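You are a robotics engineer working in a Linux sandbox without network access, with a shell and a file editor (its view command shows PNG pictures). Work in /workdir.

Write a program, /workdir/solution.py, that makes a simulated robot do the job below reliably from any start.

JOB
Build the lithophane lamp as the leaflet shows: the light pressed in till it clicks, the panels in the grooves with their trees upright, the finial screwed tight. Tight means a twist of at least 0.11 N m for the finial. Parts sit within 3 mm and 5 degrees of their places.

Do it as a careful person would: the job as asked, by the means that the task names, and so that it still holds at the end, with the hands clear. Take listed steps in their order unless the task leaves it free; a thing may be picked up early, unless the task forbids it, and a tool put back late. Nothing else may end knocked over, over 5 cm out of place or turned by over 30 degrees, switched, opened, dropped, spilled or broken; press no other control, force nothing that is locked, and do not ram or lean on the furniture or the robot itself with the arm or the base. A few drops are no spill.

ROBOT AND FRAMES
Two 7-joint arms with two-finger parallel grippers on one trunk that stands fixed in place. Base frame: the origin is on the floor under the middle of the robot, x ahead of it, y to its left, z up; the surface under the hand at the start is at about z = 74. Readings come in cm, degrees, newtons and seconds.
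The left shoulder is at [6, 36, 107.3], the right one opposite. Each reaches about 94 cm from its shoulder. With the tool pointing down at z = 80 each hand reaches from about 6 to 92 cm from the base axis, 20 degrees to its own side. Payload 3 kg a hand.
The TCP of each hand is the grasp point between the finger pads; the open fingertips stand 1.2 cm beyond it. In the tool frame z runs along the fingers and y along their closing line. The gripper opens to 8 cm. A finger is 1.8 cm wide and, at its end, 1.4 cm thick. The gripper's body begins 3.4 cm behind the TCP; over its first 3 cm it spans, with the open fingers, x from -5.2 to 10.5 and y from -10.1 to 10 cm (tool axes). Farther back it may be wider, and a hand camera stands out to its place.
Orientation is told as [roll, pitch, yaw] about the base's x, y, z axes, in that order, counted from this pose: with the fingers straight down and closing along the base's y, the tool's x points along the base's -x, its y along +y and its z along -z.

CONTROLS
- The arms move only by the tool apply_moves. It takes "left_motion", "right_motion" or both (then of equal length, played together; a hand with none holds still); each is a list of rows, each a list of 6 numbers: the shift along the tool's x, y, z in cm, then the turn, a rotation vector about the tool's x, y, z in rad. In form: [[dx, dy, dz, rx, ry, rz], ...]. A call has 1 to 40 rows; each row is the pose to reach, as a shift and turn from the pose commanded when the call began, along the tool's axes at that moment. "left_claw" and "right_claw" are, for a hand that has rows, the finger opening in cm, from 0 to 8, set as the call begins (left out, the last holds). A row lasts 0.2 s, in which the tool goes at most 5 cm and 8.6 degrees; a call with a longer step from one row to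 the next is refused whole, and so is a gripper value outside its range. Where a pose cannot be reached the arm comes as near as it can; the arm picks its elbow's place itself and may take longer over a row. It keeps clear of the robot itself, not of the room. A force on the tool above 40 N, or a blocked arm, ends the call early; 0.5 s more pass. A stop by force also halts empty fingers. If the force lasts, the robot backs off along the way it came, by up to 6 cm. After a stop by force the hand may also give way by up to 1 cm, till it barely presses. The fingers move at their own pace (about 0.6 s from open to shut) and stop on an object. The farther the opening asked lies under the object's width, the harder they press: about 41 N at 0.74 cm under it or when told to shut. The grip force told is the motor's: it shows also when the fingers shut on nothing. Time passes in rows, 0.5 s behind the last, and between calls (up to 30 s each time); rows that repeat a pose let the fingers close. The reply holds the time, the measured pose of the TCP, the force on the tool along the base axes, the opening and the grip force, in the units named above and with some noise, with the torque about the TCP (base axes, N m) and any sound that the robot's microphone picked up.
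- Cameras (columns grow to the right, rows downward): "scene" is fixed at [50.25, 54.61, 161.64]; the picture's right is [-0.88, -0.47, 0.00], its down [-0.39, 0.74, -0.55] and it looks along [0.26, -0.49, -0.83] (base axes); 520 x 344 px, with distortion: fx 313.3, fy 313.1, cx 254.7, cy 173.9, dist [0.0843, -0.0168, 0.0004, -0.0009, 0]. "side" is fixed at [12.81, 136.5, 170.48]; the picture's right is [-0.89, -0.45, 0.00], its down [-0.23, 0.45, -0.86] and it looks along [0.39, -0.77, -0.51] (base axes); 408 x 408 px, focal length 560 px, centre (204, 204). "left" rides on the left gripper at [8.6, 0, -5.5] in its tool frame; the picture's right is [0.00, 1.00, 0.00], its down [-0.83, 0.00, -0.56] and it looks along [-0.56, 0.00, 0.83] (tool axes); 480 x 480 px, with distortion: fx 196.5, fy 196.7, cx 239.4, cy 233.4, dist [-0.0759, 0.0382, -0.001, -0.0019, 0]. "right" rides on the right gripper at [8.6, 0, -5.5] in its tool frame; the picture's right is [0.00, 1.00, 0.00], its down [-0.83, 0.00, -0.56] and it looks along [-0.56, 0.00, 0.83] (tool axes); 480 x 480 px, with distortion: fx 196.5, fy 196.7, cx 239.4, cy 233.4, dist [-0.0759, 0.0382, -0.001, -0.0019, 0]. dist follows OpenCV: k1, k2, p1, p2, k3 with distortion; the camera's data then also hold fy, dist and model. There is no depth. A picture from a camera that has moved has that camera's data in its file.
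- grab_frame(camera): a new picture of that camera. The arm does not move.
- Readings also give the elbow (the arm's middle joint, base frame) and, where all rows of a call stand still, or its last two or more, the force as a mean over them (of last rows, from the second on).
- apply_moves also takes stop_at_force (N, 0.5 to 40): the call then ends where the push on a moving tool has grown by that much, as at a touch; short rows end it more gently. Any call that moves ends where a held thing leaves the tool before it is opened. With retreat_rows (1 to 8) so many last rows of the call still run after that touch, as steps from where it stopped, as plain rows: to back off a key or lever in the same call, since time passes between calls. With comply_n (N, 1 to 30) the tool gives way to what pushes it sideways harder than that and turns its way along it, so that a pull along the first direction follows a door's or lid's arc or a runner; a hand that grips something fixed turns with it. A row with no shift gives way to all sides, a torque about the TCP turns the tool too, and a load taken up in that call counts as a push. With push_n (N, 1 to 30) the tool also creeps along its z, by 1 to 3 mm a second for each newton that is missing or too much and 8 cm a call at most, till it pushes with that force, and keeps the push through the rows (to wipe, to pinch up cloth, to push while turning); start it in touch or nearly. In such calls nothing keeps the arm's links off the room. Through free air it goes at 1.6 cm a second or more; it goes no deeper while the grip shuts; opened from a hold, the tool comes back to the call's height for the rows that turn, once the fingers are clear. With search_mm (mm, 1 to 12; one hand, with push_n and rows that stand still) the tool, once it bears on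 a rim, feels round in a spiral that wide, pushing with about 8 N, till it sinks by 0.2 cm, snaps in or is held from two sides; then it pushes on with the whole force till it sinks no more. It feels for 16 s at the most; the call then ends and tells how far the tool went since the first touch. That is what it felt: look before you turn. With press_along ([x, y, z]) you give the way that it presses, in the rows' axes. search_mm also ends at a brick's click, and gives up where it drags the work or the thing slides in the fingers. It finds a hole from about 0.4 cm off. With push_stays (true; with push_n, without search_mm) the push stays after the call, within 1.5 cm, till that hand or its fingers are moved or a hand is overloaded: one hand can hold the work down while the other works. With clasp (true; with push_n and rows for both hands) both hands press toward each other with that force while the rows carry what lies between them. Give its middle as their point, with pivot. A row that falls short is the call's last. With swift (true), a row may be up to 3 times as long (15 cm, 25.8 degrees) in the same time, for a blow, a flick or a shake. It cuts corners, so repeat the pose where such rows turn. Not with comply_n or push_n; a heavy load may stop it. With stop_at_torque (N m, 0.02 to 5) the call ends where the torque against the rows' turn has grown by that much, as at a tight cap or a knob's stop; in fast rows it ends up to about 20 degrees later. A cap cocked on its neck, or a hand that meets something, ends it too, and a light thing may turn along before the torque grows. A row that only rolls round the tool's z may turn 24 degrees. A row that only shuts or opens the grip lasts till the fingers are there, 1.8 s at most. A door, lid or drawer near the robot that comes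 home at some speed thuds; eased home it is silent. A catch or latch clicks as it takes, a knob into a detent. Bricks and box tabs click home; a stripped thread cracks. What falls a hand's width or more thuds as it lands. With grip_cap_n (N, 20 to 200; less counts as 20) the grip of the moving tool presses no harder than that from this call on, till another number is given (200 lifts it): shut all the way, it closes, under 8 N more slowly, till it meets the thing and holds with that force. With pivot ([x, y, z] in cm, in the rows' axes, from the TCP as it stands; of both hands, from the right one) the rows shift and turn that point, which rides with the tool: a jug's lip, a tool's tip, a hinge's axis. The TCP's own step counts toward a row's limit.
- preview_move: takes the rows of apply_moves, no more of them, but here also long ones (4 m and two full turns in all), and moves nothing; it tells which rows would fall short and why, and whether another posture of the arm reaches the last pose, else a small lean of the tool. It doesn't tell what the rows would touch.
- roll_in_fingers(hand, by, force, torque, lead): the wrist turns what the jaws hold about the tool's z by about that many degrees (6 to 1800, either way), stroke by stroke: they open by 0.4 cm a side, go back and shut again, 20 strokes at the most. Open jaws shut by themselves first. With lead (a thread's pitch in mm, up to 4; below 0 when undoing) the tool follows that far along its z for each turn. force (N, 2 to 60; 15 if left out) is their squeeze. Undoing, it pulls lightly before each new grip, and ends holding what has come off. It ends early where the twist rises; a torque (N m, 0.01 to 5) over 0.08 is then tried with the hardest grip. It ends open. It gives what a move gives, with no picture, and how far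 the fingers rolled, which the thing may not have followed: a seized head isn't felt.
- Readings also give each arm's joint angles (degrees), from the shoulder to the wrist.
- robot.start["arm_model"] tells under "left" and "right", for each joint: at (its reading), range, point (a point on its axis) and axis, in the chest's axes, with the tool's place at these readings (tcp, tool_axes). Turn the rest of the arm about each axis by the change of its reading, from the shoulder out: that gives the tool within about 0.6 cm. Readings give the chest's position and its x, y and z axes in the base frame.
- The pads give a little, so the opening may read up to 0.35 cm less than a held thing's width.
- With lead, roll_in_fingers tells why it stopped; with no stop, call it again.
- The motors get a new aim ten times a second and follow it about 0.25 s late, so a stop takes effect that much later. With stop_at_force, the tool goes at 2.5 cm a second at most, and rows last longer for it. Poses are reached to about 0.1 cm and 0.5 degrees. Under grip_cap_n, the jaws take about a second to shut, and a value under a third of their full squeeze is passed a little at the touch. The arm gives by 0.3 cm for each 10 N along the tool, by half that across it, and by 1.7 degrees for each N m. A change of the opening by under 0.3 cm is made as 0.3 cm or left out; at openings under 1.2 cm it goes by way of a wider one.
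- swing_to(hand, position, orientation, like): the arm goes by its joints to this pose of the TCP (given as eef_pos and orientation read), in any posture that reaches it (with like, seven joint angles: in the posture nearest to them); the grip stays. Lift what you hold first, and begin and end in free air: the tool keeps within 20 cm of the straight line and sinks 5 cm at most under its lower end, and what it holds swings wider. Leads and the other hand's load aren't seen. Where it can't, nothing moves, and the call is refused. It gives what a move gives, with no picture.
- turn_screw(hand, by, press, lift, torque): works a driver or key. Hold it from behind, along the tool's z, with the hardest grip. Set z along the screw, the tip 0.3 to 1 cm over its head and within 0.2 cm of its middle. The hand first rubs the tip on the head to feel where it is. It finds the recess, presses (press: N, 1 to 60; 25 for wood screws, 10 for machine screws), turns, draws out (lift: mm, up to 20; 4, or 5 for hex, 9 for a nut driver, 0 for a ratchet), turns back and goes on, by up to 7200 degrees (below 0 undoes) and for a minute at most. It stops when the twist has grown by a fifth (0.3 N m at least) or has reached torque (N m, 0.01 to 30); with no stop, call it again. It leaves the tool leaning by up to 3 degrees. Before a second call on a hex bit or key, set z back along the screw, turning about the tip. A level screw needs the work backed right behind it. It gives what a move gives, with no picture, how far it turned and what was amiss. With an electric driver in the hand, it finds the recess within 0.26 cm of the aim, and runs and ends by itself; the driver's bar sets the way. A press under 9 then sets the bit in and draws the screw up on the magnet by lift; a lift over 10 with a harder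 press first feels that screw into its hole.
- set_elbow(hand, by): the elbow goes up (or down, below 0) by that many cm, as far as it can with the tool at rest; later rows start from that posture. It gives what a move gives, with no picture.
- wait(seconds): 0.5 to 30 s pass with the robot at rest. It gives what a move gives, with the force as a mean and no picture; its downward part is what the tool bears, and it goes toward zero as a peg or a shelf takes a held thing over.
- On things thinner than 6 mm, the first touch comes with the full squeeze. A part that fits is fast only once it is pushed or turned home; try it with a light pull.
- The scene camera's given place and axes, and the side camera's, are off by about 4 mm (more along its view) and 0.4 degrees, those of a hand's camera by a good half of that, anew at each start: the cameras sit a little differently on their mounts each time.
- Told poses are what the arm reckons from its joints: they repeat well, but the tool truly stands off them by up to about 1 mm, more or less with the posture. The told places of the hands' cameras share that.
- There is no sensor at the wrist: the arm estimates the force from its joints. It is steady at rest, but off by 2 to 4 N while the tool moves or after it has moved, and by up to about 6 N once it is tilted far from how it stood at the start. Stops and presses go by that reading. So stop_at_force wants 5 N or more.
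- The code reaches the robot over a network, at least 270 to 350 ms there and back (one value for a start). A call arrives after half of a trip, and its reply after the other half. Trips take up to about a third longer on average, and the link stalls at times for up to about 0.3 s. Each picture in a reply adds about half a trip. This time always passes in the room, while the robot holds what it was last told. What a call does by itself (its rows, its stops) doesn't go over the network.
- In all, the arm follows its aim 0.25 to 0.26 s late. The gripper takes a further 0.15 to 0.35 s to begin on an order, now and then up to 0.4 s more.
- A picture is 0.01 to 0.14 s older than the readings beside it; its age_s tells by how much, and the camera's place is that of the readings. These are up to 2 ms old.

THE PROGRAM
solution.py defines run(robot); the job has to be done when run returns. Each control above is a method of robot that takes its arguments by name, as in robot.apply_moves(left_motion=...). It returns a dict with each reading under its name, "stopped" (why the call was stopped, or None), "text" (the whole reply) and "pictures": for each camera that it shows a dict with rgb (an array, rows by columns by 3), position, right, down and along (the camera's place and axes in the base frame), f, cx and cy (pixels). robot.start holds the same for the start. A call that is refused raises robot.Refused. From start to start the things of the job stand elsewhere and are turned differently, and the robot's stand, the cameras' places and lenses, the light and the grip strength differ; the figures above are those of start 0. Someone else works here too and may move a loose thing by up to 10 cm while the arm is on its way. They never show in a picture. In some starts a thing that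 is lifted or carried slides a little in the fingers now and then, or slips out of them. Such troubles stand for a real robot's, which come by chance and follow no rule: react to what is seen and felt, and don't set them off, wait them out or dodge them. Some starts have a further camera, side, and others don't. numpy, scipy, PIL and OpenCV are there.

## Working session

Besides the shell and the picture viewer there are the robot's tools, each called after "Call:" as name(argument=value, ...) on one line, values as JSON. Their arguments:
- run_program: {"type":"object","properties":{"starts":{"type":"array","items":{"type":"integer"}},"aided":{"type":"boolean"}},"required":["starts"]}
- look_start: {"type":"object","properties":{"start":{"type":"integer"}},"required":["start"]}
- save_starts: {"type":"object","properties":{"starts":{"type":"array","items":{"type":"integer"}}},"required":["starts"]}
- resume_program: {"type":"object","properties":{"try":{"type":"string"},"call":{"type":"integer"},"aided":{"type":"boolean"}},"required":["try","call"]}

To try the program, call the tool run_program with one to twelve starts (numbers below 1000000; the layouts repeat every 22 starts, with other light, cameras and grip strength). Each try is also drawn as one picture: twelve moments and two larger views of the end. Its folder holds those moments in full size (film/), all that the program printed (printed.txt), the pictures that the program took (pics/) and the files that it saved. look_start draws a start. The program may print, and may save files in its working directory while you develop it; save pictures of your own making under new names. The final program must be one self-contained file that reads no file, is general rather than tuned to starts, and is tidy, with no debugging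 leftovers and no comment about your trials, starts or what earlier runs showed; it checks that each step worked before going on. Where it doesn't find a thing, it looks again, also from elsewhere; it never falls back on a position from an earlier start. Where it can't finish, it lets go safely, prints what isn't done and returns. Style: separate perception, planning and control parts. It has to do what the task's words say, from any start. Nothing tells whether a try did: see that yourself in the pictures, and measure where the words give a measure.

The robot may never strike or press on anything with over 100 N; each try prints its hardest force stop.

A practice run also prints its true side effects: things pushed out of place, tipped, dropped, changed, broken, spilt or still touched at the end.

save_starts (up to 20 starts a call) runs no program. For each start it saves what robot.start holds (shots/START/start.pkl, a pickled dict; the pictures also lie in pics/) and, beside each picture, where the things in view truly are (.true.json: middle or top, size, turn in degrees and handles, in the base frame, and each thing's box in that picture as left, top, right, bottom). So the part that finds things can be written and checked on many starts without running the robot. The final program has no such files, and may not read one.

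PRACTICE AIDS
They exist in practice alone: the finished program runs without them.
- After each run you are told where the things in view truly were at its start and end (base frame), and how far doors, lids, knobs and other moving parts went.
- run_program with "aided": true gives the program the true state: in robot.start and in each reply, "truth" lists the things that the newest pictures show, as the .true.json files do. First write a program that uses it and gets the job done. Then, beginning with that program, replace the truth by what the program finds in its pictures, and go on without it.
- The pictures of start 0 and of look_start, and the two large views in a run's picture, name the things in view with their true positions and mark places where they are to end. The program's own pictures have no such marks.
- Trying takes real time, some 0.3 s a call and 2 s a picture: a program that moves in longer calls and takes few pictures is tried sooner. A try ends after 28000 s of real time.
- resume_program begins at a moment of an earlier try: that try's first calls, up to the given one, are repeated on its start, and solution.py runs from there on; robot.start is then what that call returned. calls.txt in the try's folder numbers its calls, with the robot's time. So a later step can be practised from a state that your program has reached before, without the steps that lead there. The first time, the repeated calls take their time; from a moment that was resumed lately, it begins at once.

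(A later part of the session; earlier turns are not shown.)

```bash
cd /workdir && ls && ls runs | tail -20 && wc -l src/*.py dev/*.py && cat src/10_geometry.py src/20_shapes.py
```

```text
dev
pics
runs
shots
solution.py
src
start0
view
013_start1
013_start10
013_start2
013_start3
013_start4
013_start5
013_start6
013_start7
013_start8
013_start9
014_start11
014_start12
014_start13
015_start13
016_start13
017_start13
018_start1
018_start14
018_start5
018_start6
   84 src/10_geometry.py
  198 src/20_shapes.py
  200 src/30_fit.py
   78 src/40_find.py
   99 src/50_plan.py
   83 src/60_control.py
  400 src/70_job.py
   20 dev/cam.py
   17 dev/collect1.py
    9 dev/ed.py
   50 dev/explib.py
   15 dev/lay.py
  100 dev/lib.py
   18 dev/rec.py
   22 dev/sheet.py
   24 dev/show.py
   44 dev/spy.py
   19 dev/summ.py
 1480 total
import collections
import functools
import itertools

import cv2
import numpy as np
from scipy.spatial import ConvexHull
from scipy.spatial.transform import Rotation

# --------------------------------------------------------------------------------------
# Geometry (cm and degrees; a pose is a 4 x 4 matrix)
# --------------------------------------------------------------------------------------

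TOOL_DOWN = np.diag([-1.0, 1.0, -1.0, 1.0])
CORNERS = [(1, 1), (1, -1), (-1, -1), (-1, 1)]


def shift(x=0.0, y=0.0, z=0.0):
    pose = np.eye(4)
    pose[:3, 3] = x, y, z
    return pose


def turn(axes, degrees):
    pose = np.eye(4)
    pose[:3, :3] = Rotation.from_euler(axes, degrees, degrees=True).as_matrix()
    return pose


def upright(position, yaw=0.0):
    return shift(*position) @ turn("z", yaw)


def from_row(row):
    """The pose for a shift and a rotation vector (rad)."""
    pose = shift(*row[:3])
    pose[:3, :3] = Rotation.from_rotvec(row[3:]).as_matrix()
    return pose


def to_row(pose):
    return np.r_[pose[:3, 3], Rotation.from_matrix(pose[:3, :3]).as_rotvec()]


def relative(frame, pose):
    return np.linalg.solve(frame, pose)


def apply(pose, points):
    return np.asarray(points, float) @ pose[:3, :3].T + pose[:3, 3]


def local(pose, points):
    return (np.asarray(points, float) - pose[:3, 3]) @ pose[:3, :3]


def place(pose):
    return pose[:3, 3].copy()


def heading(vector):
    return float(np.degrees(np.arctan2(vector[1], vector[0])))


def yaw_of(pose):
    return wrap(heading(pose[:3, 1]) - 90)


def lean_of(pose):
    return float(np.degrees(np.arccos(np.clip(pose[2, 2], -1, 1))))


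def wrap(angle, period=360.0):
    return (angle + period / 2) % period - period / 2


def length(vector):
    return np.linalg.norm(vector, axis=-1)


def unit(vector):
    return vector / (length(vector)[..., None] + 1e-12)


# --------------------------------------------------------------------------------------
# The kit: every shape stands on z = 0 with its axis through the origin
# --------------------------------------------------------------------------------------

# Colours as the mean and the scatter of log(R / G), log(G / B) and log(brightness / median).
BROWN = (0.30, 0.27, -0.8), (0.13, 0.16, 1.0)
BLACK = (0.07, 0.13, -1.5), (0.16, 0.20, 0.7)
CREAM = (0.08, 0.21, -0.3), (0.11, 0.12, 1.0)
WHITE = (0.04, 0.16, 0.4), (0.09, 0.16, 0.6)
GOLD = (0.20, 0.80, 0.0), (0.16, 0.30, 1.0)

TREE = [[(0, 3.95), (0.37, 2.45)], [(0.27, 2.45), (0.58, 1.63)], [(0.38, 1.63), (0.79, 0.81)],
        [(0.47, 0.81), (1, 0), (0, 0)]]


def rectangle(half_x, half_y, z, x=0.0, y=0.0):
    return [(x + i * half_x, y + j * half_y, z) for i, j in CORNERS]


def circle(radius, z, sides=32):
    angles = np.linspace(0, 2 * np.pi, sides, endpoint=False)
    return [(radius * np.cos(a), radius * np.sin(a), z) for a in angles]


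def hull(points):
    """The bounding planes of a convex solid."""
    return np.unique(ConvexHull(points).equations.round(6), axis=0)


class Shape:
    """A part as sampled edges, turned surfaces and the convex solids that hide things."""

    SPACING = 0.25

    def __init__(self, name, height=0.0, symmetry=0, colour=None):
        self.name, self.height, self.symmetry, self.colour = name, height, symmetry, colour
        self.edges = np.zeros((0, 6))
        self.profile = np.zeros((0, 4))
        self.solids = []

    def _samples(self, start, end):
        start, span = np.array(start, float), np.subtract(end, start)
        count = max(1, round(length(span) / self.SPACING))
        return [np.r_[start + span * (k + 0.5) / count, unit(span)] for k in range(count)]

    def line(self, *points):
        for start, end in zip(points, points[1:]):
            self.edges = np.vstack([self.edges, self._samples(start, end)])

    def loop(self, points):
        self.line(*points, points[0])

    def solid(self, points):
        self.solids.append(hull(points))

    def block(self, lower, upper):
        self.solid(lower + upper)
        self.loop(lower)
        self.loop(upper)
        for pair in zip(lower, upper):
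            self.line(*pair)

    def turned(self, *profile):
        for start, end in zip(profile, profile[1:]):
            self.profile = np.vstack([self.profile, self._samples(start, end)])
            self.solid(circle(*start, 16) + circle(*end, 16))

    def outline(self, eye):
        """Edge points and their directions, with the contours of turned surfaces from eye."""
        r, z, dr, dz = self.profile.T
        cosine = (r + dr / dz * (eye[2] - z)) / max(length(eye[:2]), 1e-6)
        rows = [self.edges]
        for side in (-1, 1):
            angle = np.arctan2(eye[1], eye[0]) + side * np.arccos(np.clip(cosine, -1, 1))
            c, s = np.cos(angle), np.sin(angle)
            rows.append(np.c_[r * c, r * s, z, dr * c, dr * s, dz][abs(cosine) < 1])
        rows = np.vstack(rows)
        return rows[:, :3], rows[:, 3:]


def base_shape(plate=5.6, deck=5.5, pitch=4.05, socket=1.05, pocket=3.4, notch=2.6, ri=2.45, ro=2.75, rh=1.8, top=2.4):
    shape = Shape("base", 2.4, 90, BROWN)
    shape.block(rectangle(plate, plate, 0), rectangle(plate, plate, 1.2))
    shape.loop(rectangle(deck, deck, top))
    shape.loop(circle(ri, rh))
    shape.loop(circle(ro, rh))
    near, far = pitch - socket, pitch + socket
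    walls = [(far, deck, -deck, deck), (pocket, deck, -near, near),
             (notch, deck, notch, near), (notch, deck, -near, -notch)]
    for angle in (0, 90, 180, 270):
        quarter = turn("z", angle)
        shape.loop(apply(quarter, rectangle(socket, socket, top, pitch, pitch)))
        shape.line(*apply(quarter, [(notch, -notch, top), (pocket, -notch, top),
                                    (pocket, notch, top), (notch, notch, top)]))
        for x0, x1, y0, y1 in walls:
            shape.solid(apply(quarter, list(itertools.product((x0, x1), (y0, y1), (1.1, top)))))
    return shape


def light_shape(r=2.3, h=1.9, lens=1.9, hl=2.0):
    shape = Shape("light", 2.0, 0, WHITE)
    shape.turned((r, 0), (r, h))
    for radius, z in ((r, 0), (r, h), (lens, hl)):
        shape.loop(circle(radius, z))
    return shape


def post_shape(half=0.9, groove=0.2, mouth=0.3, zc=9.5, core=0.3):
    shape = Shape("post", 10.0, 90, BLACK)
    for i, j in CORNERS:
        foot, neck, top = ([(i * x, j * y, z) for x, y in ((gap, half), (half, half), (half, gap), (gap, gap))]
                           for gap, z in ((groove, 0), (groove, zc), (mouth, 10)))
        shape.solid(foot + neck + top)
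        shape.line(*foot[:3])
        shape.loop(top)
        for corner in range(3):
            shape.line(foot[corner], neck[corner], top[corner])
    shape.loop(rectangle(core, core, 10))
    shape.solid(rectangle(core, core, 0) + rectangle(core, core, 10))
    return shape


def panel_shape(half=3.55, thick=0.15, fw=3.0, ft=7.63, mz=6.15, mr=0.94, tz=0.95, ty=1.92, ts=0.77):
    shape = Shape("panel", 8.0, 180, CREAM)
    shape.block(rectangle(thick, half, 0), rectangle(thick, half, 8))
    for x in (-thick, thick):
        shape.line((x, -fw, 3), (x, -fw, ft), (x, fw, ft), (x, fw, 3))
        shape.loop([(x, y, mz + z) for y, z, _ in circle(mr, 0, 24)])
        for trunk, size in ((-ty, ts), (0, 1), (ty, ts)):
            for side, bough in itertools.product((-1, 1), TREE):
                shape.line(*[(x, trunk + side * size * y, tz + size * z) for y, z in bough])
    return shape


def roof_shape(eave=5.63, ez=1.0, boss=1.3, bz=2.35, top=3.8, stud=0.36, sz=4.7):
    shape = Shape("roof", 4.7, 90, BROWN)
    shape.solid(rectangle(5.3, 5.3, 0) + rectangle(5.3, 5.3, ez))
    shape.block(rectangle(eave, eave, ez), rectangle(boss, boss, bz))
    shape.block(rectangle(boss, boss, bz), rectangle(boss, boss, top))
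    shape.turned((stud, top), (stud, sz))
    shape.loop(circle(stud, top, 12))
    return shape


def finial_shape(r=1.24, h=1.25, rn=0.62, zn=1.72, rb=0.81, zb=2.35, zt=3.15):
    shape = Shape("finial", 3.1, 0, GOLD)
    shape.turned((r, 0), (r, h), (rn, zn), (rb, zb), (0.16, zt))
    for radius, z in ((r, 0), (r, h), (rb, zb)):
        shape.loop(circle(radius, z, 24))
    return shape


def hand_shape(gap):
    """The gripper as its own camera sees it, a little oversize."""
    shape = Shape("hand")
    shape.solid(rectangle(3.4, 11, -3.0) + rectangle(3.4, 11, -9))
    for side in (-1, 1):
        middle = side * (gap / 2 + 0.7)
        shape.solid(rectangle(1.05, 0.85, 1.35, 0, middle) + rectangle(1.05, 0.95, -0.9, 0, middle))
        shape.solid(rectangle(1.1, 0.6, -0.3, 0, middle + side * 0.6)
                    + rectangle(1.3, 1.5, -3.6, 0, middle + side * 2.6))
    return shape


BASE, LIGHT, POST = base_shape(), light_shape(), post_shape()
PANEL, ROOF, FINIAL = panel_shape(), roof_shape(), finial_shape()


class Part:
    """A shape at a pose. support is the share of its visible edges that the pictures bear out."""

    def __init__(self, shape, pose):
        self.shape, self.pose, self.support = shape, pose, 0.0

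    def point(self, x=0.0, y=0.0, z=0.0):
        return apply(self.pose, (x, y, z))

    def hides(self, points, eye):
        """Which of the points lie behind or inside this part, as seen from eye."""
        start = local(self.pose, points)
        ray = local(self.pose, eye) - start
        hidden = np.zeros(len(start), bool)
        for planes in self.shape.solids:
            rate = ray @ planes[:, :3].T + 1e-12
            crossing = -(start @ planes[:, :3].T + planes[:, 3] + 0.02) / rate
            enter = np.where(rate < 0, crossing, 0).max(axis=1, initial=0)
            leave = np.where(rate > 0, crossing, 1).min(axis=1, initial=1)
            hidden |= enter < leave
        return hidden


def slab(top):
    """Hides what lies below a height, as the slots of the rack do."""
    shape = Shape("slab")
    shape.solid(rectangle(200, 200, 0) + rectangle(200, 200, top))
    return Part(shape, np.eye(4))
```

```bash
cd /workdir && cat src/30_fit.py src/40_find.py
```

```text
# --------------------------------------------------------------------------------------
# Perception
# --------------------------------------------------------------------------------------

EDGE_DIRECTIONS = 12


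def spread(x, y, z, roll, pitch, yaw):
    """How far a pose may be off, along and about its own axes."""
    return np.r_[x, y, z, np.radians([roll, pitch, yaw])] + 1e-5


def sample(image, pixels):
    pixels = np.atleast_2d(pixels[..., 0]), np.atleast_2d(pixels[..., 1])
    return cv2.remap(image, *np.float32(pixels), cv2.INTER_CUBIC, borderMode=cv2.BORDER_REPLICATE)


def clarity(step, brightness):
    """From 0 for grain to 1 for a plain edge."""
    return step ** 2 / (step ** 2 + (0.04 * (brightness + 60)) ** 2)


class Mount:
    """How a hand camera truly sits, in the axes of its told pose."""

    def __init__(self):
        self.pose, self.known = np.eye(4), False


class View:
    """One picture from a hand camera."""

    def __init__(self, picture, mount, hand):
        self.mount, self.hand = mount, hand
        self.told = shift(*picture["position"])
        axes = np.transpose([picture[axis] for axis in ("right", "down", "along")])
        self.told[:3, :3] = Rotation.from_matrix(axes).as_matrix()
        self.focal = np.array([picture["f"], picture.get("fy", picture["f"])])
        self.centre = np.array([picture["cx"], picture["cy"]])
        self.distortion = picture.get("dist", np.zeros(5))
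        self.image = cv2.GaussianBlur(np.asarray(picture["rgb"], np.float32), (0, 0), 0.6)
        self.size = np.array(self.image.shape[1::-1])

    @property
    def pose(self):
        return self.told @ self.mount.pose

    def project(self, points):
        x, y, depth = np.moveaxis(local(self.pose, points), -1, 0)
        x, y = x / np.maximum(depth, 0.1), y / np.maximum(depth, 0.1)
        k1, k2, p1, p2, k3 = self.distortion
        r2 = np.minimum(x * x + y * y, 4)
        gain = 1 + r2 * (k1 + r2 * (k2 + r2 * k3))
        bent = [x * gain + 2 * p1 * x * y + p2 * (r2 + 2 * x * x),
                y * gain + 2 * p2 * x * y + p1 * (r2 + 2 * y * y)]
        return np.stack(bent, -1) * self.focal + self.centre

    def rates(self, points):
        """Pixels that each point moves for a centimetre along each base axis."""
        return (self.project(points[:, None] + 0.01 * np.eye(3)) - self.project(points)[:, None]) / 0.01

    def shows(self, points, parts=()):
        """Which points are in the frame and hidden neither by the hand nor by the parts."""
        pixels = self.project(points)
        shown = np.all((pixels > 5) & (pixels < self.size - 6), axis=-1)
        for part in [self.hand, *parts]:
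            shown[shown] = ~part.hides(points[shown], place(self.pose))
        return shown

    def edges(self, part, others=()):
        """The part's visible edge points, their normals in the picture and their weights."""
        points, directions = part.shape.outline(local(part.pose, place(self.pose)))
        ahead, points = apply(part.pose, points + 0.01 * directions), apply(part.pose, points)
        tangents = (self.project(ahead) - self.project(points)) / 0.01
        shown = self.shows(points, {part, *others})
        weights = np.minimum(length(tangents) * Shape.SPACING / 3, 1)
        return points[shown], unit(tangents[shown])[:, ::-1] * (1, -1), weights[shown]

    def edge_maps(self):
        """For each direction, how much more edge there is at a pixel than round it."""
        brightness = length(self.image)
        maps = []
        for angle in np.arange(EDGE_DIRECTIONS) * np.pi / EDGE_DIRECTIONS:
            y, x = np.mgrid[-4:5, -4:5]
            across, along = x * np.cos(angle) + y * np.sin(angle), y * np.cos(angle) - x * np.sin(angle)
            kernel = across * np.exp(-across ** 2 - along ** 2 / 8)
            step = length(cv2.filter2D(self.image, -1, kernel / np.sum(kernel * across)))
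            maps.append(step)
        maps = np.array(maps)
        maps = clarity(maps, brightness) * (maps / (maps.max(axis=0) + 1e-6)) ** 4
        return np.array([cv2.GaussianBlur(m, (0, 0), 0.6) - cv2.GaussianBlur(m, (0, 0), 4) for m in maps])

    def _cells(self, pixels):
        cells = np.clip(pixels + 0.5, 0, self.size - 1).astype(int)
        return cells[..., 1], cells[..., 0]

    def evidence(self, pixels, normals):
        bins = np.round(np.arctan2(normals[:, 1], normals[:, 0]) / np.pi * EDGE_DIRECTIONS).astype(int)
        return self.edge_maps[(bins % EDGE_DIRECTIONS, *self._cells(pixels))]

    def hues(self):
        red, green, blue = np.moveaxis(np.log(self.image + 8), -1, 0)
        brightness = length(self.image) + 1
        return np.dstack([red - green, green - blue, np.log(brightness / np.median(brightness))])

    def likeness(self, points, colour):
        """From 0 to 1, how much the picture has this colour at each point."""
        return np.exp(-0.5 * length((self.hues[self._cells(self.project(points))] - colour[0]) / colour[1]) ** 2)

    def best_slide(self, pixels, normals, weights, reach):
        """The shift of a whole outline, by up to reach pixels, that meets the most edges."""
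        slides = np.mgrid[-reach:reach + 1, -reach:reach + 1].reshape(2, -1).T
        scores = self.evidence(pixels + slides[:, None], normals) @ weights
        return slides[np.argmax(scores * (1 - 0.2 * (length(slides) / reach) ** 2))]

    def match(self, pixels, normals):
        """The offset from each pixel to the nearest edge along its normal, and that edge's clarity."""
        offsets = np.arange(-3.5, 3.6, 0.5)
        across = pixels[:, None] + normals[:, None] * offsets[:, None]
        along = normals[:, None, ::-1] * (1, -1)
        colours = np.mean([sample(self.image, across + along * k) for k in range(-2, 3)], axis=0)
        light = np.maximum(colours, 0) ** 1.4
        step = length(light[:, 2:] - light[:, :-2])
        before, middle, after, offsets = step[:, :-2], step[:, 1:-1], step[:, 2:], offsets[2:-2]
        clear = clarity(length(colours[:, 3:-1] - colours[:, 1:-3]), length(colours[:, 2:-2]))
        clear *= (middle >= before) & (middle > after)
        best = np.arange(len(pixels)), np.argmax(clear * np.exp(-(offsets / 2) ** 2), axis=1)
        peak = 0.25 * (after - before)[best] / np.maximum((2 * middle - before - after)[best], 1e-6)
        return offsets[best[1]] + np.clip(peak, -0.25, 0.25), clear[best]


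def edge_scores(views, part, shifts=np.zeros((1, 3)), others=(), most=1000):
    """How well the pictures bear out the part's edges, for each shift of it.

    Where the shifts are all plumb, only the edges that cross that way count.
    """
    total, weight = np.zeros(len(shifts)), 10.0
    for view in views:
        points, normals, weights = view.edges(part, others)
        if shifts[:, 2].any():
            weights = weights * np.sum(unit(view.rates(points)[:, 2]) * normals, axis=1) ** 2
        stride = len(points) // most + 1
        pixels = view.project(points[::stride] + shifts[:, None])
        total += view.evidence(pixels, normals[::stride]) @ weights[::stride] * stride
        weight += weights[::stride].sum() * stride
    return total / weight


def colour_scores(views, part, shifts=np.zeros((1, 3))):
    """How well the pictures bear out the part's colour, for each shift of it."""
    edges = part.shape.edges[:, :3]
    inner = 0.55 * edges[::len(edges) // 16] + 0.45 * np.array([0, 0, part.shape.height / 2])
    points = apply(part.pose, inner) + shifts[:, None]
    total, weight = 0.0, 3.0
    for view in views:
        shown = view.shows(points)
        total += np.sum(view.likeness(points, part.shape.colour) * shown, axis=1)
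        weight += shown.sum(axis=1)
    return total / weight


def fit(views, free, others=(), reach=0):
    """Moves parts and camera mounts until the model edges lie on the edges in the pictures.

    free maps each Part or Mount to its spread about the pose that it has now; the outlines
    may be off by up to reach pixels to begin with.
    """
    parts = [item for item in free if isinstance(item, Part)]
    slots = {item: slice(6 * k, 6 * k + 6) for k, item in enumerate(free)}
    priors = {item: item.pose for item in free}
    stiffness = np.concatenate(list(free.values())) ** -2.0
    for search, tolerance in ((reach, 2), (reach, 2), (reach // 2, 2), (0, 1.5), (0, 1.2), (0, 1), (0, 1), (0, 1)):
        normal = np.diag(stiffness)
        pull = -stiffness * np.concatenate([to_row(relative(priors[item], item.pose)) for item in free])
        for part in parts:
            for view in views:
                points, normals, weights = view.edges(part, [*parts, *others])
                if not len(points):
                    continue
                pixels = view.project(points)
                slide = view.best_slide(pixels, normals, weights, search) if search else np.zeros(2)
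                offset, clear = view.match(pixels + slide, normals)
                weights = weights * clear / (1 + (offset / tolerance) ** 2) ** 2
                gradient = np.einsum("nij,nj->ni", view.rates(points), normals)
                jacobian = np.zeros((len(points), len(stiffness)))
                for item, frame, sign in ((part, part.pose, 1), (view.mount, view.pose, -1)):
                    if item in slots:
                        push = sign * gradient @ frame[:3, :3]
                        jacobian[:, slots[item]] = np.c_[push, np.cross(local(frame, points), push)]
                normal += jacobian.T @ (jacobian * weights[:, None])
                pull += jacobian.T @ ((offset + normals @ slide) * weights)
        step = np.linalg.solve(normal, pull)
        for item, slot in slots.items():
            item.pose = item.pose @ from_row(step[slot])
    for part in parts:
        part.support = edge_scores(views, part, others=[*parts, *others])[0]


def grid(low, high, step):
    """Level shifts that cover a rectangle."""
    return np.mgrid[low[0]:high[0] + 1e-6:step, low[1]:high[1] + 1e-6:step, 0:1].reshape(3, -1).T


def square(radius, step):
    return grid((-radius, -radius), (radius, radius), step)


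def heights(low, high):
    return np.arange(low, high, 0.04)[:, None] * (0, 0, 1)


def search(views, shape, height, low, high, others=(), count=4):
    """The likeliest parts of this shape that stand at a height within a rectangle, best first."""
    spots = grid(low, high, 1.2)
    colours = colour_scores(views, Part(shape, shift(z=height)), spots)
    chosen = np.argsort(-colours)[:900]
    chosen = chosen[colours[chosen] > max(0.2, 0.6 * colours.max())]
    fine = grid((-0.45, -0.45), (0.45, 0.45), 0.3)
    blocks = spots[chosen] // 7.2
    width = length(shape.edges[:, :2]).max()
    candidates = []
    for block in np.unique(blocks, axis=0):
        members = chosen[np.all(blocks == block, axis=1)]
        middle = spots[members].mean(axis=0)
        shifts = (spots[members, None] + fine - middle).reshape(-1, 3)
        for yaw in np.arange(0, shape.symmetry or 1, min(15, 40 / width)):
            part = Part(shape, upright(middle + (0, 0, height), yaw))
            scores = edge_scores(views, part, shifts, others, most=100).reshape(len(members), -1)
            candidates += [(row.max() * (0.5 + colours[member]), *(spots[member] + fine[row.argmax()])[:2], yaw)
                           for member, row in zip(members, scores)]
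    found, tried = [], []
    for _, x, y, yaw in sorted(candidates, reverse=True):
        if len(found) < count and all(length(spot - (x, y)) > 2.2 for spot in tried):
            part = Part(shape, upright((x, y, height), yaw))
            found.append(part if relocate(views, part, 1.0, 0.02, others) else None)
            tried += [np.array([x, y]), part.point()[:2]]
    return [part for part in found if part]


def picture_contrast(views, panel):
    """How much brighter than the sky the moon is, and how much darker the treetops are."""
    moon = [(y, 6.15) for y in (-0.5, 0.5, -1.4, 1.4)]
    trees = [(y, 2.9) for y in (-1, 1, 0, 0)]
    ratios = []
    for view in views:
        x = 0.15 * np.sign(local(panel.pose, place(view.pose))[0])
        for spots in (moon, trees):
            points = apply(panel.pose, [(x, y, z) for y, z in spots])
            if view.shows(points).all():
                levels = np.log(length(sample(view.image, view.project(points))[0]) + 10)
                ratios.append(min(levels[:2] - levels[2:]))
    return np.median(ratios) if ratios else 0.0


def is_seen(views, part):
    """Whether edges and colour bear a fitted part out."""
    part.colour = colour_scores(views, part, np.zeros((1, 3)))[0]
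    return part.support > 0.12 and part.colour > 0.25 and (part.shape is not PANEL or picture_contrast(views, part) > 0.02)


def snap(views, part, shifts, yaws=(0,), others=()):
    """Moves a part by that shift and yaw at which its edges are borne out best."""
    trials = [Part(part.shape, part.pose @ turn("z", yaw)) for yaw in yaws]
    scores = np.array([edge_scores(views, trial, shifts, others, most=200) for trial in trials])
    trial, best = np.unravel_index(scores.argmax(), scores.shape)
    part.pose = shift(*shifts[best]) @ trials[trial].pose


def relocate(views, part, radius, height_spread, others=()):
    """Fits a standing part within a radius of its last place; tells whether it is there."""
    yaws = range(-42, 43, 7) if part.shape is POST else range(-6, 7, 3) if part.shape.symmetry else [0]
    snap(views, part, square(radius, 0.1), yaws, others)
    fit(views, {part: spread(0.2, 0.2, height_spread, 0.2, 0.2, 5 if part.shape.symmetry else 0)}, others)
    return is_seen(views, part)
```

```bash
cd /workdir && cat src/50_plan.py src/60_control.py
```

```text
# --------------------------------------------------------------------------------------
# Planning
# --------------------------------------------------------------------------------------

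SHOULDER = {"left": np.array([6.0, 36.0, 107.3]), "right": np.array([6.0, -36.0, 107.3])}
OUTWARD = {"left": 1, "right": -1}
ARM_LENGTH = 70.5
ROW_TURN = 8.0
CAMERA_PLACE = np.array([8.6, 0.0, -5.5])
CAMERA_AXIS = np.array([-0.56, 0.0, 0.83])


def tool_pose(position, yaw=0.0, tilt=0.0):
    """Fingers down and the camera on the robot's side; tilt swings the fingers outward."""
    return upright(position, yaw) @ turn("y", -tilt) @ TOOL_DOWN


def raised(pose, by):
    return shift(z=by) @ pose


def at_height(pose, z):
    return raised(pose, z - pose[2, 3])


def bearing(side, position):
    return heading(position - SHOULDER[side])


def wrist_roll(side, pose):
    """How far the last joint stands from the middle of its range."""
    return wrap(yaw_of(pose) - bearing(side, place(pose)) + 45 * OUTWARD[side])


def reachable(side, pose):
    x, y, z = local(pose, SHOULDER[side])
    return np.hypot(np.hypot(x, y) - 8.8, z + 20.7) < ARM_LENGTH and abs(wrist_roll(side, pose)) < 155


def straight_path(side, start, goal, step):
    """Poses from start to goal, one for each row, turning the way that the wrist allows."""
    yaws = [wrist_roll(side, pose) + bearing(side, place(pose)) for pose in (start, goal)]
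    swing, travel = yaws[1] - yaws[0], place(goal) - place(start)
    rest = to_row(relative(turn("z", swing) @ start, goal)) * (0, 0, 0, 1, 1, 1)
    count = int(max(length(travel) / step, (abs(swing) + np.degrees(length(rest))) / ROW_TURN)) + 1
    origin = shift(*-place(start)) @ start
    return [upright(place(start) + travel * share, swing * share) @ origin @ from_row(rest * share)
            for share in np.arange(1, count + 1) / count]


def viewpoint(target, yaw, distance, tilt=0.0):
    """The tool pose that aims the hand camera at a point."""
    return tool_pose(target, yaw, tilt) @ shift(*-(CAMERA_PLACE + distance * CAMERA_AXIS))


def clearance(pose, opening, obstacles):
    """The least distance between the gripper and the edges of some parts."""
    points = local(pose, np.vstack([(0, 0, 0), *(apply(part.pose, part.shape.edges[:, :3]) for part in obstacles)]))
    points[:, 1] = abs(points[:, 1])
    boxes = [((-5.2, 0, -40), (10.5, 10.1, -3.4)),
             ((-1.2, 0, -3.4), (1.2, opening / 2 + 3.5, -1.0)),
             ((-0.9, 0, -1.0), (0.9, opening / 2 + 1.4, 1.2))]
    return min(length(points - np.clip(points, low, high)).min() for low, high in boxes)


def best_pose(options, opening, obstacles):
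    """Of some (side, tool pose), the one that is clear of things, near to plumb and easy to reach."""
    rated = []
    for side, pose in options:
        room = min(clearance(pose, opening, obstacles), 1.5)
        off_line = abs(wrap(yaw_of(pose) - bearing(side, place(pose)) + 10 * OUTWARD[side]))
        cost = lean_of(pose @ TOOL_DOWN) / 10 + off_line / 90 + length(place(pose) - SHOULDER[side]) / 10
        if room > 0.05:
            rated.append((cost - 3 * room, side, pose))
    return min(rated, key=lambda option: option[0])[1:] if rated else None


def approaches(frame, yaws, top):
    """For each arm and yaw, the least tilted tool pose at a frame that can be lifted to a height."""
    for side, yaw in itertools.product(SHOULDER, yaws):
        for tilt in range(0, 37, 4):
            pose = frame @ tool_pose((0, 0, 0), yaw, tilt)
            if reachable(side, pose) and reachable(side, at_height(pose, top)):
                yield side, pose
                break


def symmetric_yaws(shape):
    return range(0, 360, shape.symmetry or 15)


def squared(part, pose):
    """The same pose of a symmetric part, told so that its y axis lies nearest to that of another pose."""
    change = yaw_of(relative(part.pose, pose))
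    if part.shape.symmetry:
        change -= wrap(change, part.shape.symmetry)
    return part.pose @ turn("z", change)


# --------------------------------------------------------------------------------------
# Control
# --------------------------------------------------------------------------------------

class Trouble(Exception):
    """A step did not go as planned."""


class Slipped(Trouble):
    """The held part has left the fingers."""


class Link:
    """The robot and its latest readings."""

    def __init__(self, robot):
        self.robot, self.readings, self.sounds = robot, robot.start, ""

    def call(self, control, **arguments):
        self.readings = getattr(self.robot, control)(**arguments)
        self.sounds += str(self.readings.get("heard") or "")
        return self.readings


class Arm:
    """One arm with its gripper and camera. aim is the pose that it was last told to hold."""

    def __init__(self, link, side):
        self.link, self.side, self.mount = link, side, Mount()
        self.aim = self.pose

    def reading(self, name):
        return np.array(self.link.readings[f"{self.side}_{name}"])

    @property
    def pose(self):
        return shift(*self.reading("eef_pos")) @ turn("xyz", self.reading("orientation")) @ TOOL_DOWN

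    @property
    def gap(self):
        return float(self.reading("finger_gap"))

    def look(self):
        picture = self.link.robot.grab_frame(camera=self.side)["pictures"][self.side]
        return View(picture, self.mount, Part(hand_shape(self.gap), self.pose))

    def _play(self, poses, claw=None, **options):
        """Sends one call; tells whether it ran to its end rather than to a touch."""
        options[f"{self.side}_motion"] = [to_row(relative(self.aim, pose)).round(5).tolist() for pose in poses]
        if claw is not None:
            options[f"{self.side}_claw"] = claw
        stopped = self.link.call("apply_moves", **options)["stopped"]
        error = to_row(relative(poses[-1], self.pose))
        if stopped or length(error[:3]) > 0.3 or length(error[3:]) > 0.02:
            self.aim = self.pose
        elif not np.allclose(self.aim, poses[-1]):
            self.aim = poses[-1] @ from_row(error / 3)
        if stopped and "left the tool" in stopped:
            raise Slipped("the part slipped out of the fingers")
        if stopped and "stop_at_force" not in options:
            raise Trouble(f"the {self.side} hand met something")
        return not stopped

    def move(self, *goals, step=3.5, **options):
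        poses = [self.aim]
        for goal in goals:
            poses += straight_path(self.side, poses[-1], goal, step) + [goal]
        return all(self._play(poses[k:k + 21], **options) for k in range(1, len(poses), 21))

    def set_fingers(self, opening):
        self._play([self.aim] * 5, claw=opening)

    def feel(self, goal, step=0.3, force=6):
        """Moves slowly until it touches something; tells whether it came through without."""
        return self.move(goal, step=step, stop_at_force=force)

    def travel(self, goal, **options):
        """Goes up, across above everything on the table, and down."""
        height = max(TRAVEL_HEIGHT, min(goal[2, 3], self.aim[2, 3]))
        over = [at_height(pose, max(height, pose[2, 3])) for pose in (self.aim, goal)]
        self.move(*over, goal, **options)
```

```bash
cd /workdir && cat src/70_job.py
```

```text
# --------------------------------------------------------------------------------------
# The job
# --------------------------------------------------------------------------------------

TABLE = 74.0
BOARD = TABLE + 0.6
TRAVEL_HEIGHT = TABLE + 22.5
MIDDLE = 4.0
RACK = slab(TABLE + 2.4)
POST_PITCH = 4.05
SIDES = [(1, 0), (0, 1), (0, -1), (-1, 0)]
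TIGHT = 0.16

# grip: height of the TCP over the part's foot; opening and width: of the fingers before and on it;
# depth: how far the part goes in once it has entered its seat; seat: height of that over the base's foot
Handling = collections.namedtuple("Handling", "grip opening width seat depth enough rim")
HANDLING = {LIGHT: Handling(2.0, 6.5, 4.5, 1.2, 0.6, -0.3, 2.4),
            POST: Handling(8.8, 4.0, 1.8, 1.2, 1.2, 0.7, 2.4),
            PANEL: Handling(7.5, 8.0, 7.1, 2.4, 8.8, 3.5, 11.2),
            ROOF: Handling(3.7, 5.0, 2.6, 10.5, 0.7, 0.4, 11.2),
            FINIAL: Handling(1.45, 4.5, 2.45, 14.3, 0.9, -0.2, 14.3)}


class Job:
    def __init__(self, robot):
        self.link = Link(robot)
        self.arms = {side: Arm(self.link, side) for side in SHOULDER}
        self.arm = self.arms["left"]
        self.base = None
        self.built = []
        self.loose = []
        self.held = self.grip = self.origin = None
        self.measured_by = None

    @property
    def lamp(self):
        return [self.base, *self.built] if self.base else []

    # ---- moving about ----

    def use(self, side):
        """Parks the other arm and goes on with this one."""
        if self.arm.side != side:
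            self.park()
            self.arm = self.arms[side]

    def park(self):
        self.arm.travel(tool_pose((50, MIDDLE + 35 * OUTWARD[self.arm.side], TABLE + 28)))

    def choose(self, options, opening, ignored=()):
        """Takes the best of some (side, tool pose), and that arm."""
        choice = best_pose(options, opening, [part for part in self.lamp + self.loose if part not in ignored])
        if choice is None:
            raise Trouble("no hand can get there")
        self.use(choice[0])
        return choice[1]

    def look_from(self, pose, travel=False):
        while clearance(pose, 8, self.lamp + self.loose) < 1.5:
            pose = raised(pose, 1)
        if travel:
            self.arm.travel(pose, claw=8)
        else:
            top = max(pose[2, 3], self.arm.aim[2, 3])
            self.arm.move(at_height(self.arm.aim, top))
            self.arm.move(at_height(pose, top), pose, claw=8)
        return self.arm.look()

    # ---- finding the loose parts ----

    def sweep(self, side, shapes, x=80):
        """Looks over one arm's half of the table, and notes the loose parts of these shapes."""
        self.use(side)
        views = [self.look_from(viewpoint((x, MIDDLE + y * OUTWARD[side], TABLE + 5), 0, 31, 7), travel=True)
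                 for y in (34, 20, 6)]
        near, far = sorted(MIDDLE + y * OUTWARD[side] for y in (-8, 56))
        for shape in shapes:
            racked = shape in (POST, PANEL)
            self.remember(shape, search(views, shape, TABLE if shape is BASE else BOARD, (45, near), (93, far),
                                        [RACK] * racked, 7 if racked else 3))

    def remember(self, shape, found):
        """Keeps the best sightings apart from the lamp, as many as there are such parts left."""
        found = found + [part for part in self.loose if part.shape is shape]
        kept = []
        for part in sorted(found, key=lambda part: -part.support):
            on_lamp = self.built and shape is not BASE and abs(local(self.base.pose, part.point())[:2]).max() < 6
            if not on_lamp and all(length(part.point() - other.point()) > 3 for other in kept):
                kept.append(part)
        left = (4 if shape in (POST, PANEL) else 1) - sum(part.shape is shape for part in self.built)
        self.loose = [part for part in self.loose if part.shape is not shape] + kept[:left]

    def find(self, shape):
        """Takes the nearest loose part of a shape off the list; looks over the table again if there is none."""
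        sides = sorted(self.arms, key=lambda side: side != self.arm.side)
        for x, side in itertools.product((80, 66), sides):
            if not any(part.shape is shape for part in self.loose):
                self.sweep(side, [shape], x)
        known = [part for part in self.loose if part.shape is shape]
        if not known:
            raise Trouble(f"no {shape.name} is to be seen")
        part = min(known, key=lambda part: part.point()[0])
        self.loose.remove(part)
        return part

    # ---- measuring the lamp ----

    def move_lamp(self, pose):
        for part in self.built:
            part.pose = pose @ relative(self.base.pose, part.pose)
        self.base.pose = pose

    def fit_lamp(self, views, radius=0.5, mounts=()):
        """Fits the base, and with it any camera mounts; what is built on it goes along."""
        base = Part(BASE, self.base.pose)
        hiding = self.built + [self.held] * bool(self.held)
        snap(views[:2], base, square(radius, 0.1), np.arange(-8 * radius, 8 * radius + 1, 2), hiding)
        free = {mount: spread(0.2, 0.2, 0.35, 0.25, 0.25, 0.25) for mount in mounts}
        fit(views, {base: spread(0.5, 0.5, 0.05, 0.1, 0.1, 3), **free}, hiding, 14 if mounts else 0)
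        if base.support < 0.1:
            raise Trouble("the base is not where it was")
        self.move_lamp(base.pose)

    def calibrate(self, side):
        """Finds how this arm's camera is mounted, from pictures of the base all round."""
        self.use(side)
        middle = self.base.point()
        centre = middle + 3 * unit((SHOULDER[side] - middle) * (1, 1, 0))
        stations = [(0, 20), (0, 10), (80, 10), (-85, 10), (-170, 10), (-170, 21), (-80, 21)]
        poses = [tool_pose(centre + (0, 0, z), bearing(side, middle) + yaw * OUTWARD[side]) for yaw, z in stations]
        self.arm.mount.pose = np.eye(4)
        views = [self.look_from(pose, travel=pose is poses[0]) for pose in poses]
        self.fit_lamp(views, 1.0, [self.arm.mount])
        if min(edge_scores([view], self.base, others=self.built)[0] for view in views) < 0.13:
            raise Trouble("the pictures of the base disagree")
        self.arm.mount.known = True
        self.measured_by = self.arm

    def inspect(self):
        """Measures the lamp as it stands, from two sides."""
        side = self.arm.side
        roofed = any(part.shape is ROOF for part in self.built)
        height = 9 if roofed else 6 if len(self.built) > 1 else 2
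        yaw = yaw_of(squared(self.base, turn("z", bearing(side, self.base.point()) / 2)))
        poses = [viewpoint(self.base.point(z=height), yaw - angle * OUTWARD[side], 19 + 5 * roofed, 15 * roofed)
                 for angle in (0, 90)]
        poses.sort(key=lambda pose: abs(wrap(yaw_of(pose) - yaw_of(self.arm.aim))))
        views = [self.look_from(pose, travel=length(place(pose) - place(self.arm.aim)) > 20) for pose in poses]
        self.fit_lamp(views, 1.5)
        fit(views, {part: spread(0.1, 0.1, 0.1, 0.7, 0.7, 2 if part.shape.symmetry else 0) for part in self.built},
            [self.base])
        self.measured_by = self.arm
        return views

    def seat_of(self, shape, spot):
        """Where a part belongs."""
        x, y = spot
        return self.base.pose @ upright((x * POST_PITCH, y * POST_PITCH, HANDLING[shape].seat), 90 * (y != 0))

    def entry_of(self, shape, spot):
        """Where a part enters its seat, going by the parts that guide it as they stand."""
        entry = raised(self.seat_of(shape, spot), HANDLING[shape].depth)
        kind, count = {PANEL: (POST, 2), ROOF: (POST, 4), FINIAL: (ROOF, 1)}.get(shape, (None, 0))
        tops = sorted((part.point(z=kind.height) for part in self.built if part.shape is kind),
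                      key=lambda top: length(top - place(entry)))
        if tops:
            entry[:2, 3] = np.mean(tops[:count], axis=0)[:2]
        return entry

    # ---- handling a part ----

    def plan_grasp(self, part):
        handling = HANDLING[part.shape]
        options = approaches(part.pose @ shift(z=handling.grip), symmetric_yaws(part.shape), TRAVEL_HEIGHT)
        return self.choose(options, handling.opening)

    def pick(self, shape):
        handling, part = HANDLING[shape], self.find(shape)
        hover = raised(self.plan_grasp(part), 4)
        swing = upright(place(hover), -40 * OUTWARD[self.arm.side]) @ shift(*-place(hover))
        views = [self.look_from(raised(swing @ hover @ shift(4), 3), travel=True), self.look_from(hover)]
        hiding = self.loose + [RACK] * (shape in (POST, PANEL))
        if not relocate(views, part, 1.5, 0.3, hiding) or edge_scores(views[1:], part, others=hiding)[0] < 0.15:
            self.sweep(self.arm.side, [shape])
            raise Trouble(f"the {shape.name} is not where it was")
        grasp = self.plan_grasp(part)
        arm = self.arm
        if length(to_row(relative(arm.aim, raised(grasp, 4))) * (1, 1, 0, 5, 5, 5)) > 2.5:
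            arm.travel(raised(grasp, 4))
        self.loose.append(part)
        arm.move(raised(grasp, 3), claw=handling.opening)
        if not arm.feel(grasp, step=0.4) and arm.pose[2, 3] > grasp[2, 3] + 0.4:
            raise Trouble(f"the fingers met something over the {shape.name}")
        arm.set_fingers(0)
        if abs(arm.gap - handling.width) > 0.4:
            arm.set_fingers(handling.opening)
            raise Trouble(f"the fingers missed the {shape.name}")
        self.loose.remove(part)
        self.held, self.origin = part, squared(part, arm.pose)
        self.grip = relative(arm.pose, self.origin)
        self.grip[1, 3] = 0
        arm.move(raised(grasp, 3), step=1)
        arm.move(at_height(grasp, TRAVEL_HEIGHT), step=2)

    def watch_held(self):
        """Measures how the held part sits in the fingers now."""
        arm, held = self.arm, self.held
        if arm.gap < HANDLING[held.shape].width - 0.6:
            raise Slipped(f"the {held.shape.name} has left the fingers")
        views = [arm.look()]
        held.pose = arm.pose @ self.grip
        snap(views, held, heights(-1.5, 0.5), others=self.lamp)
        fit(views, {held: spread(0.06, 0.05, 0.2, 0.4, 0.5, 1 if held.shape.symmetry else 0)}, self.lamp)
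        if is_seen(views, held):
            self.grip = relative(arm.pose, held.pose)
        held.pose = arm.pose @ self.grip
        return views

    def carrying(self, pose):
        """The tool pose that puts the held part at a pose."""
        return pose @ np.linalg.inv(self.grip)

    def sink(self, entered):
        """How far the tool may go down from the pose at which the held part enters its seat."""
        handling = HANDLING[self.held.shape]
        lowest = self.base.point(z=handling.rim)[2] + 1.35 + 0.9 * abs(entered[2, 0])
        return min(handling.depth - 0.05, entered[2, 3] - lowest)

    def insert(self, spot):
        """Lowers the held part into its seat; where it meets a rim, it lifts it and aims anew."""
        arm, shape = self.arm, self.held.shape
        ways = [self.carrying(self.entry_of(shape, spot) @ turn("z", yaw)) for yaw in symmetric_yaws(shape)]
        lowest = self.choose([(arm.side, raised(pose, -self.sink(pose))) for pose in ways if reachable(arm.side, pose)],
                             0, self.lamp if shape in (LIGHT, FINIAL) else ())
        facing = lowest @ self.grip
        arm.travel(at_height(lowest, ways[0][2, 3] + 2.2))
        for nudge in [(0, 0), (0, 0), (0.12, 0), (-0.12, 0), (0, 0.12), (0, -0.12)]:
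            self.fit_lamp(self.watch_held())
            entry = Part(shape, self.entry_of(shape, spot) @ shift(*nudge))
            entered = self.carrying(squared(entry, facing))
            arm.feel(raised(entered, 0.5), step=0.4)
            self.note("aim", entry)
            sink = self.sink(entered)
            if arm.feel(raised(entered, -min(sink, 1.5)), step=0.15) and sink > 1.5:
                arm.feel(raised(entered, -sink), step=0.4)
            self.watch_held()
            sunk = entry.point()[2] - self.held.point()[2]
            self.note("sunk", sunk)
            if sunk > HANDLING[shape].enough:
                return
            arm.move(raised(arm.aim, max(sunk, 0) + 1), step=1)
        raise Trouble(f"the {shape.name} does not go in")

    def note(self, *a):
        pass

    def release(self):
        part, self.held = self.held, None
        self.arm.set_fingers(HANDLING[part.shape].opening)
        return part

    def check(self, part, spot):
        """Makes sure that a part that has been let go sits in its seat."""
        part.pose = raised(self.entry_of(part.shape, spot), -HANDLING[part.shape].depth)
        self.built.append(part)
        views = self.inspect()
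        error = length(part.point() - place(self.seat_of(part.shape, spot)))
        self.note("check", part, error)
        if not is_seen(views, part) or error > 0.4:
            self.built.remove(part)
            raise Trouble(f"the {part.shape.name} does not sit in its place")

    # ---- the steps ----

    def survey(self):
        for side in ("right", "left"):
            self.sweep(side, (BASE, LIGHT, POST, PANEL, ROOF, FINIAL))

    def find_base(self):
        self.base = self.find(BASE)
        self.calibrate(min(SHOULDER, key=lambda side: length(SHOULDER[side] - self.base.point())))

    def install(self, shape, spot=(0, 0)):
        if not self.held:
            self.pick(shape)
        self.insert(spot)
        self.check(self.release(), spot)

    def over_light(self, height, opening):
        frame = upright(self.built[0].point(z=height))
        pose = self.choose(approaches(frame, symmetric_yaws(LIGHT), TABLE + 8), opening, self.lamp)
        self.arm.move(at_height(pose, self.arm.aim[2, 3]), raised(pose, 2), claw=opening)
        self.arm.set_fingers(opening)
        return pose

    def click_light(self):
        touch = self.over_light(LIGHT.height + 1.2, 0)
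        self.arm.feel(raised(touch, 0.2))
        self.link.sounds = ""
        self.arm.feel(raised(touch, -1.4), step=0.085, force=28)
        self.arm.move(raised(touch, 2), step=1)
        self.note("click", self.link.sounds)
        if not self.link.sounds:
            raise Trouble("the light has not clicked")

    def fetch_base(self):
        """Carries the base by its light to where both hands reach it."""
        grasp = self.over_light(2.4, 6)
        arm = self.arm
        arm.feel(at_height(grasp, self.base.point(z=BASE.height)[2] + 1.25 + 0.9 * abs(grasp[2, 0])), step=0.2)
        arm.set_fingers(0)
        start = arm.pose
        grip = relative(start, squared(self.base, np.eye(4)))
        spot = max((np.array([56, MIDDLE + y, TABLE]) for y in (0, -6, 6)),
                   key=lambda spot: min([15] + [length(part.point() - spot) for part in self.loose]))
        goal = upright(spot) @ np.linalg.inv(grip)
        try:
            arm.move(raised(start, 1.5), step=0.5)
            arm.move(shift(-10) @ raised(start, 1.5), raised(goal, 1.5), step=1.5)
            arm.feel(goal, step=0.2)
        finally:
            self.move_lamp(upright((*place(arm.pose @ grip)[:2], TABLE), yaw_of(arm.pose @ grip)))
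            arm.set_fingers(6)
            self.inspect()

    def calibrate_rest(self):
        for side, arm in self.arms.items():
            if not arm.mount.known:
                self.calibrate(side)

    def twist(self, degrees):
        """Turns the finial on a little, and tells the twist that it held against."""
        arm = self.arm
        arm.set_fingers(0)
        arm._play([arm.aim @ turn("z", angle) for angle in np.linspace(0, degrees, 12)])
        self.link.call("wait", seconds=1)
        loaded = arm.reading("torque")[2]
        arm.set_fingers(4)
        self.link.call("wait", seconds=1)
        return abs(loaded - arm.reading("torque")[2])

    def screw_finial(self):
        if not self.held:
            self.pick(FINIAL)
        self.insert((0, 0))
        arm, finial = self.arm, self.held
        self.held = None
        for _ in range(10):
            home = arm.aim
            reply = self.link.call("roll_in_fingers", hand=arm.side, by=540, force=15, torque=TIGHT, lead=1.25)
            arm.aim = arm.pose
            views = [arm.look()]
            snap(views, finial, heights(-0.6, 0.2))
            fit(views, {finial: spread(0.05, 0.05, 0.2, 1, 1, 0)}, self.built)
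            self.note("roll", reply["stopped"])
            arm.move(tool_pose(finial.point(z=1.5), yaw_of(home)))
            if "rose" in reply["text"]:
                break
        for degrees in (6, 10, 15):
            held = self.twist(degrees)
            self.note("twist", held)
            if held > 0.14:
                break
        self.check(finial, (0, 0))

    def steps(self):
        yield "look over the table", self.survey
        yield "find the base", self.find_base
        yield "put the light in", functools.partial(self.install, LIGHT)
        yield "press the light till it clicks", self.click_light
        yield "bring the base within reach", self.fetch_base
        yield "measure the base", self.calibrate_rest
        for number, spot in enumerate(CORNERS, 1):
            yield f"put in post {number}", functools.partial(self.install, POST, spot)
        for number, spot in enumerate(SIDES, 1):
            yield f"put in panel {number}", functools.partial(self.install, PANEL, spot)
        yield "put the roof on", functools.partial(self.install, ROOF)
        yield "screw the finial tight", self.screw_finial

    def attempt(self, name, step):
        for _ in range(4):
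            try:
                step()
                return True
            except Trouble as trouble:
                print(f"{name}: {trouble}")
                self.note("trouble", name, trouble)
                if isinstance(trouble, Slipped) and self.held:
                    self.loose.append(Part(self.held.shape, self.origin))
                    self.held = None
        return False


def run(robot):
    job = Job(robot)
    for name, step in job.steps():
        if not job.attempt(name, step):
            print("not done:", name)
            break
    job.park()
```

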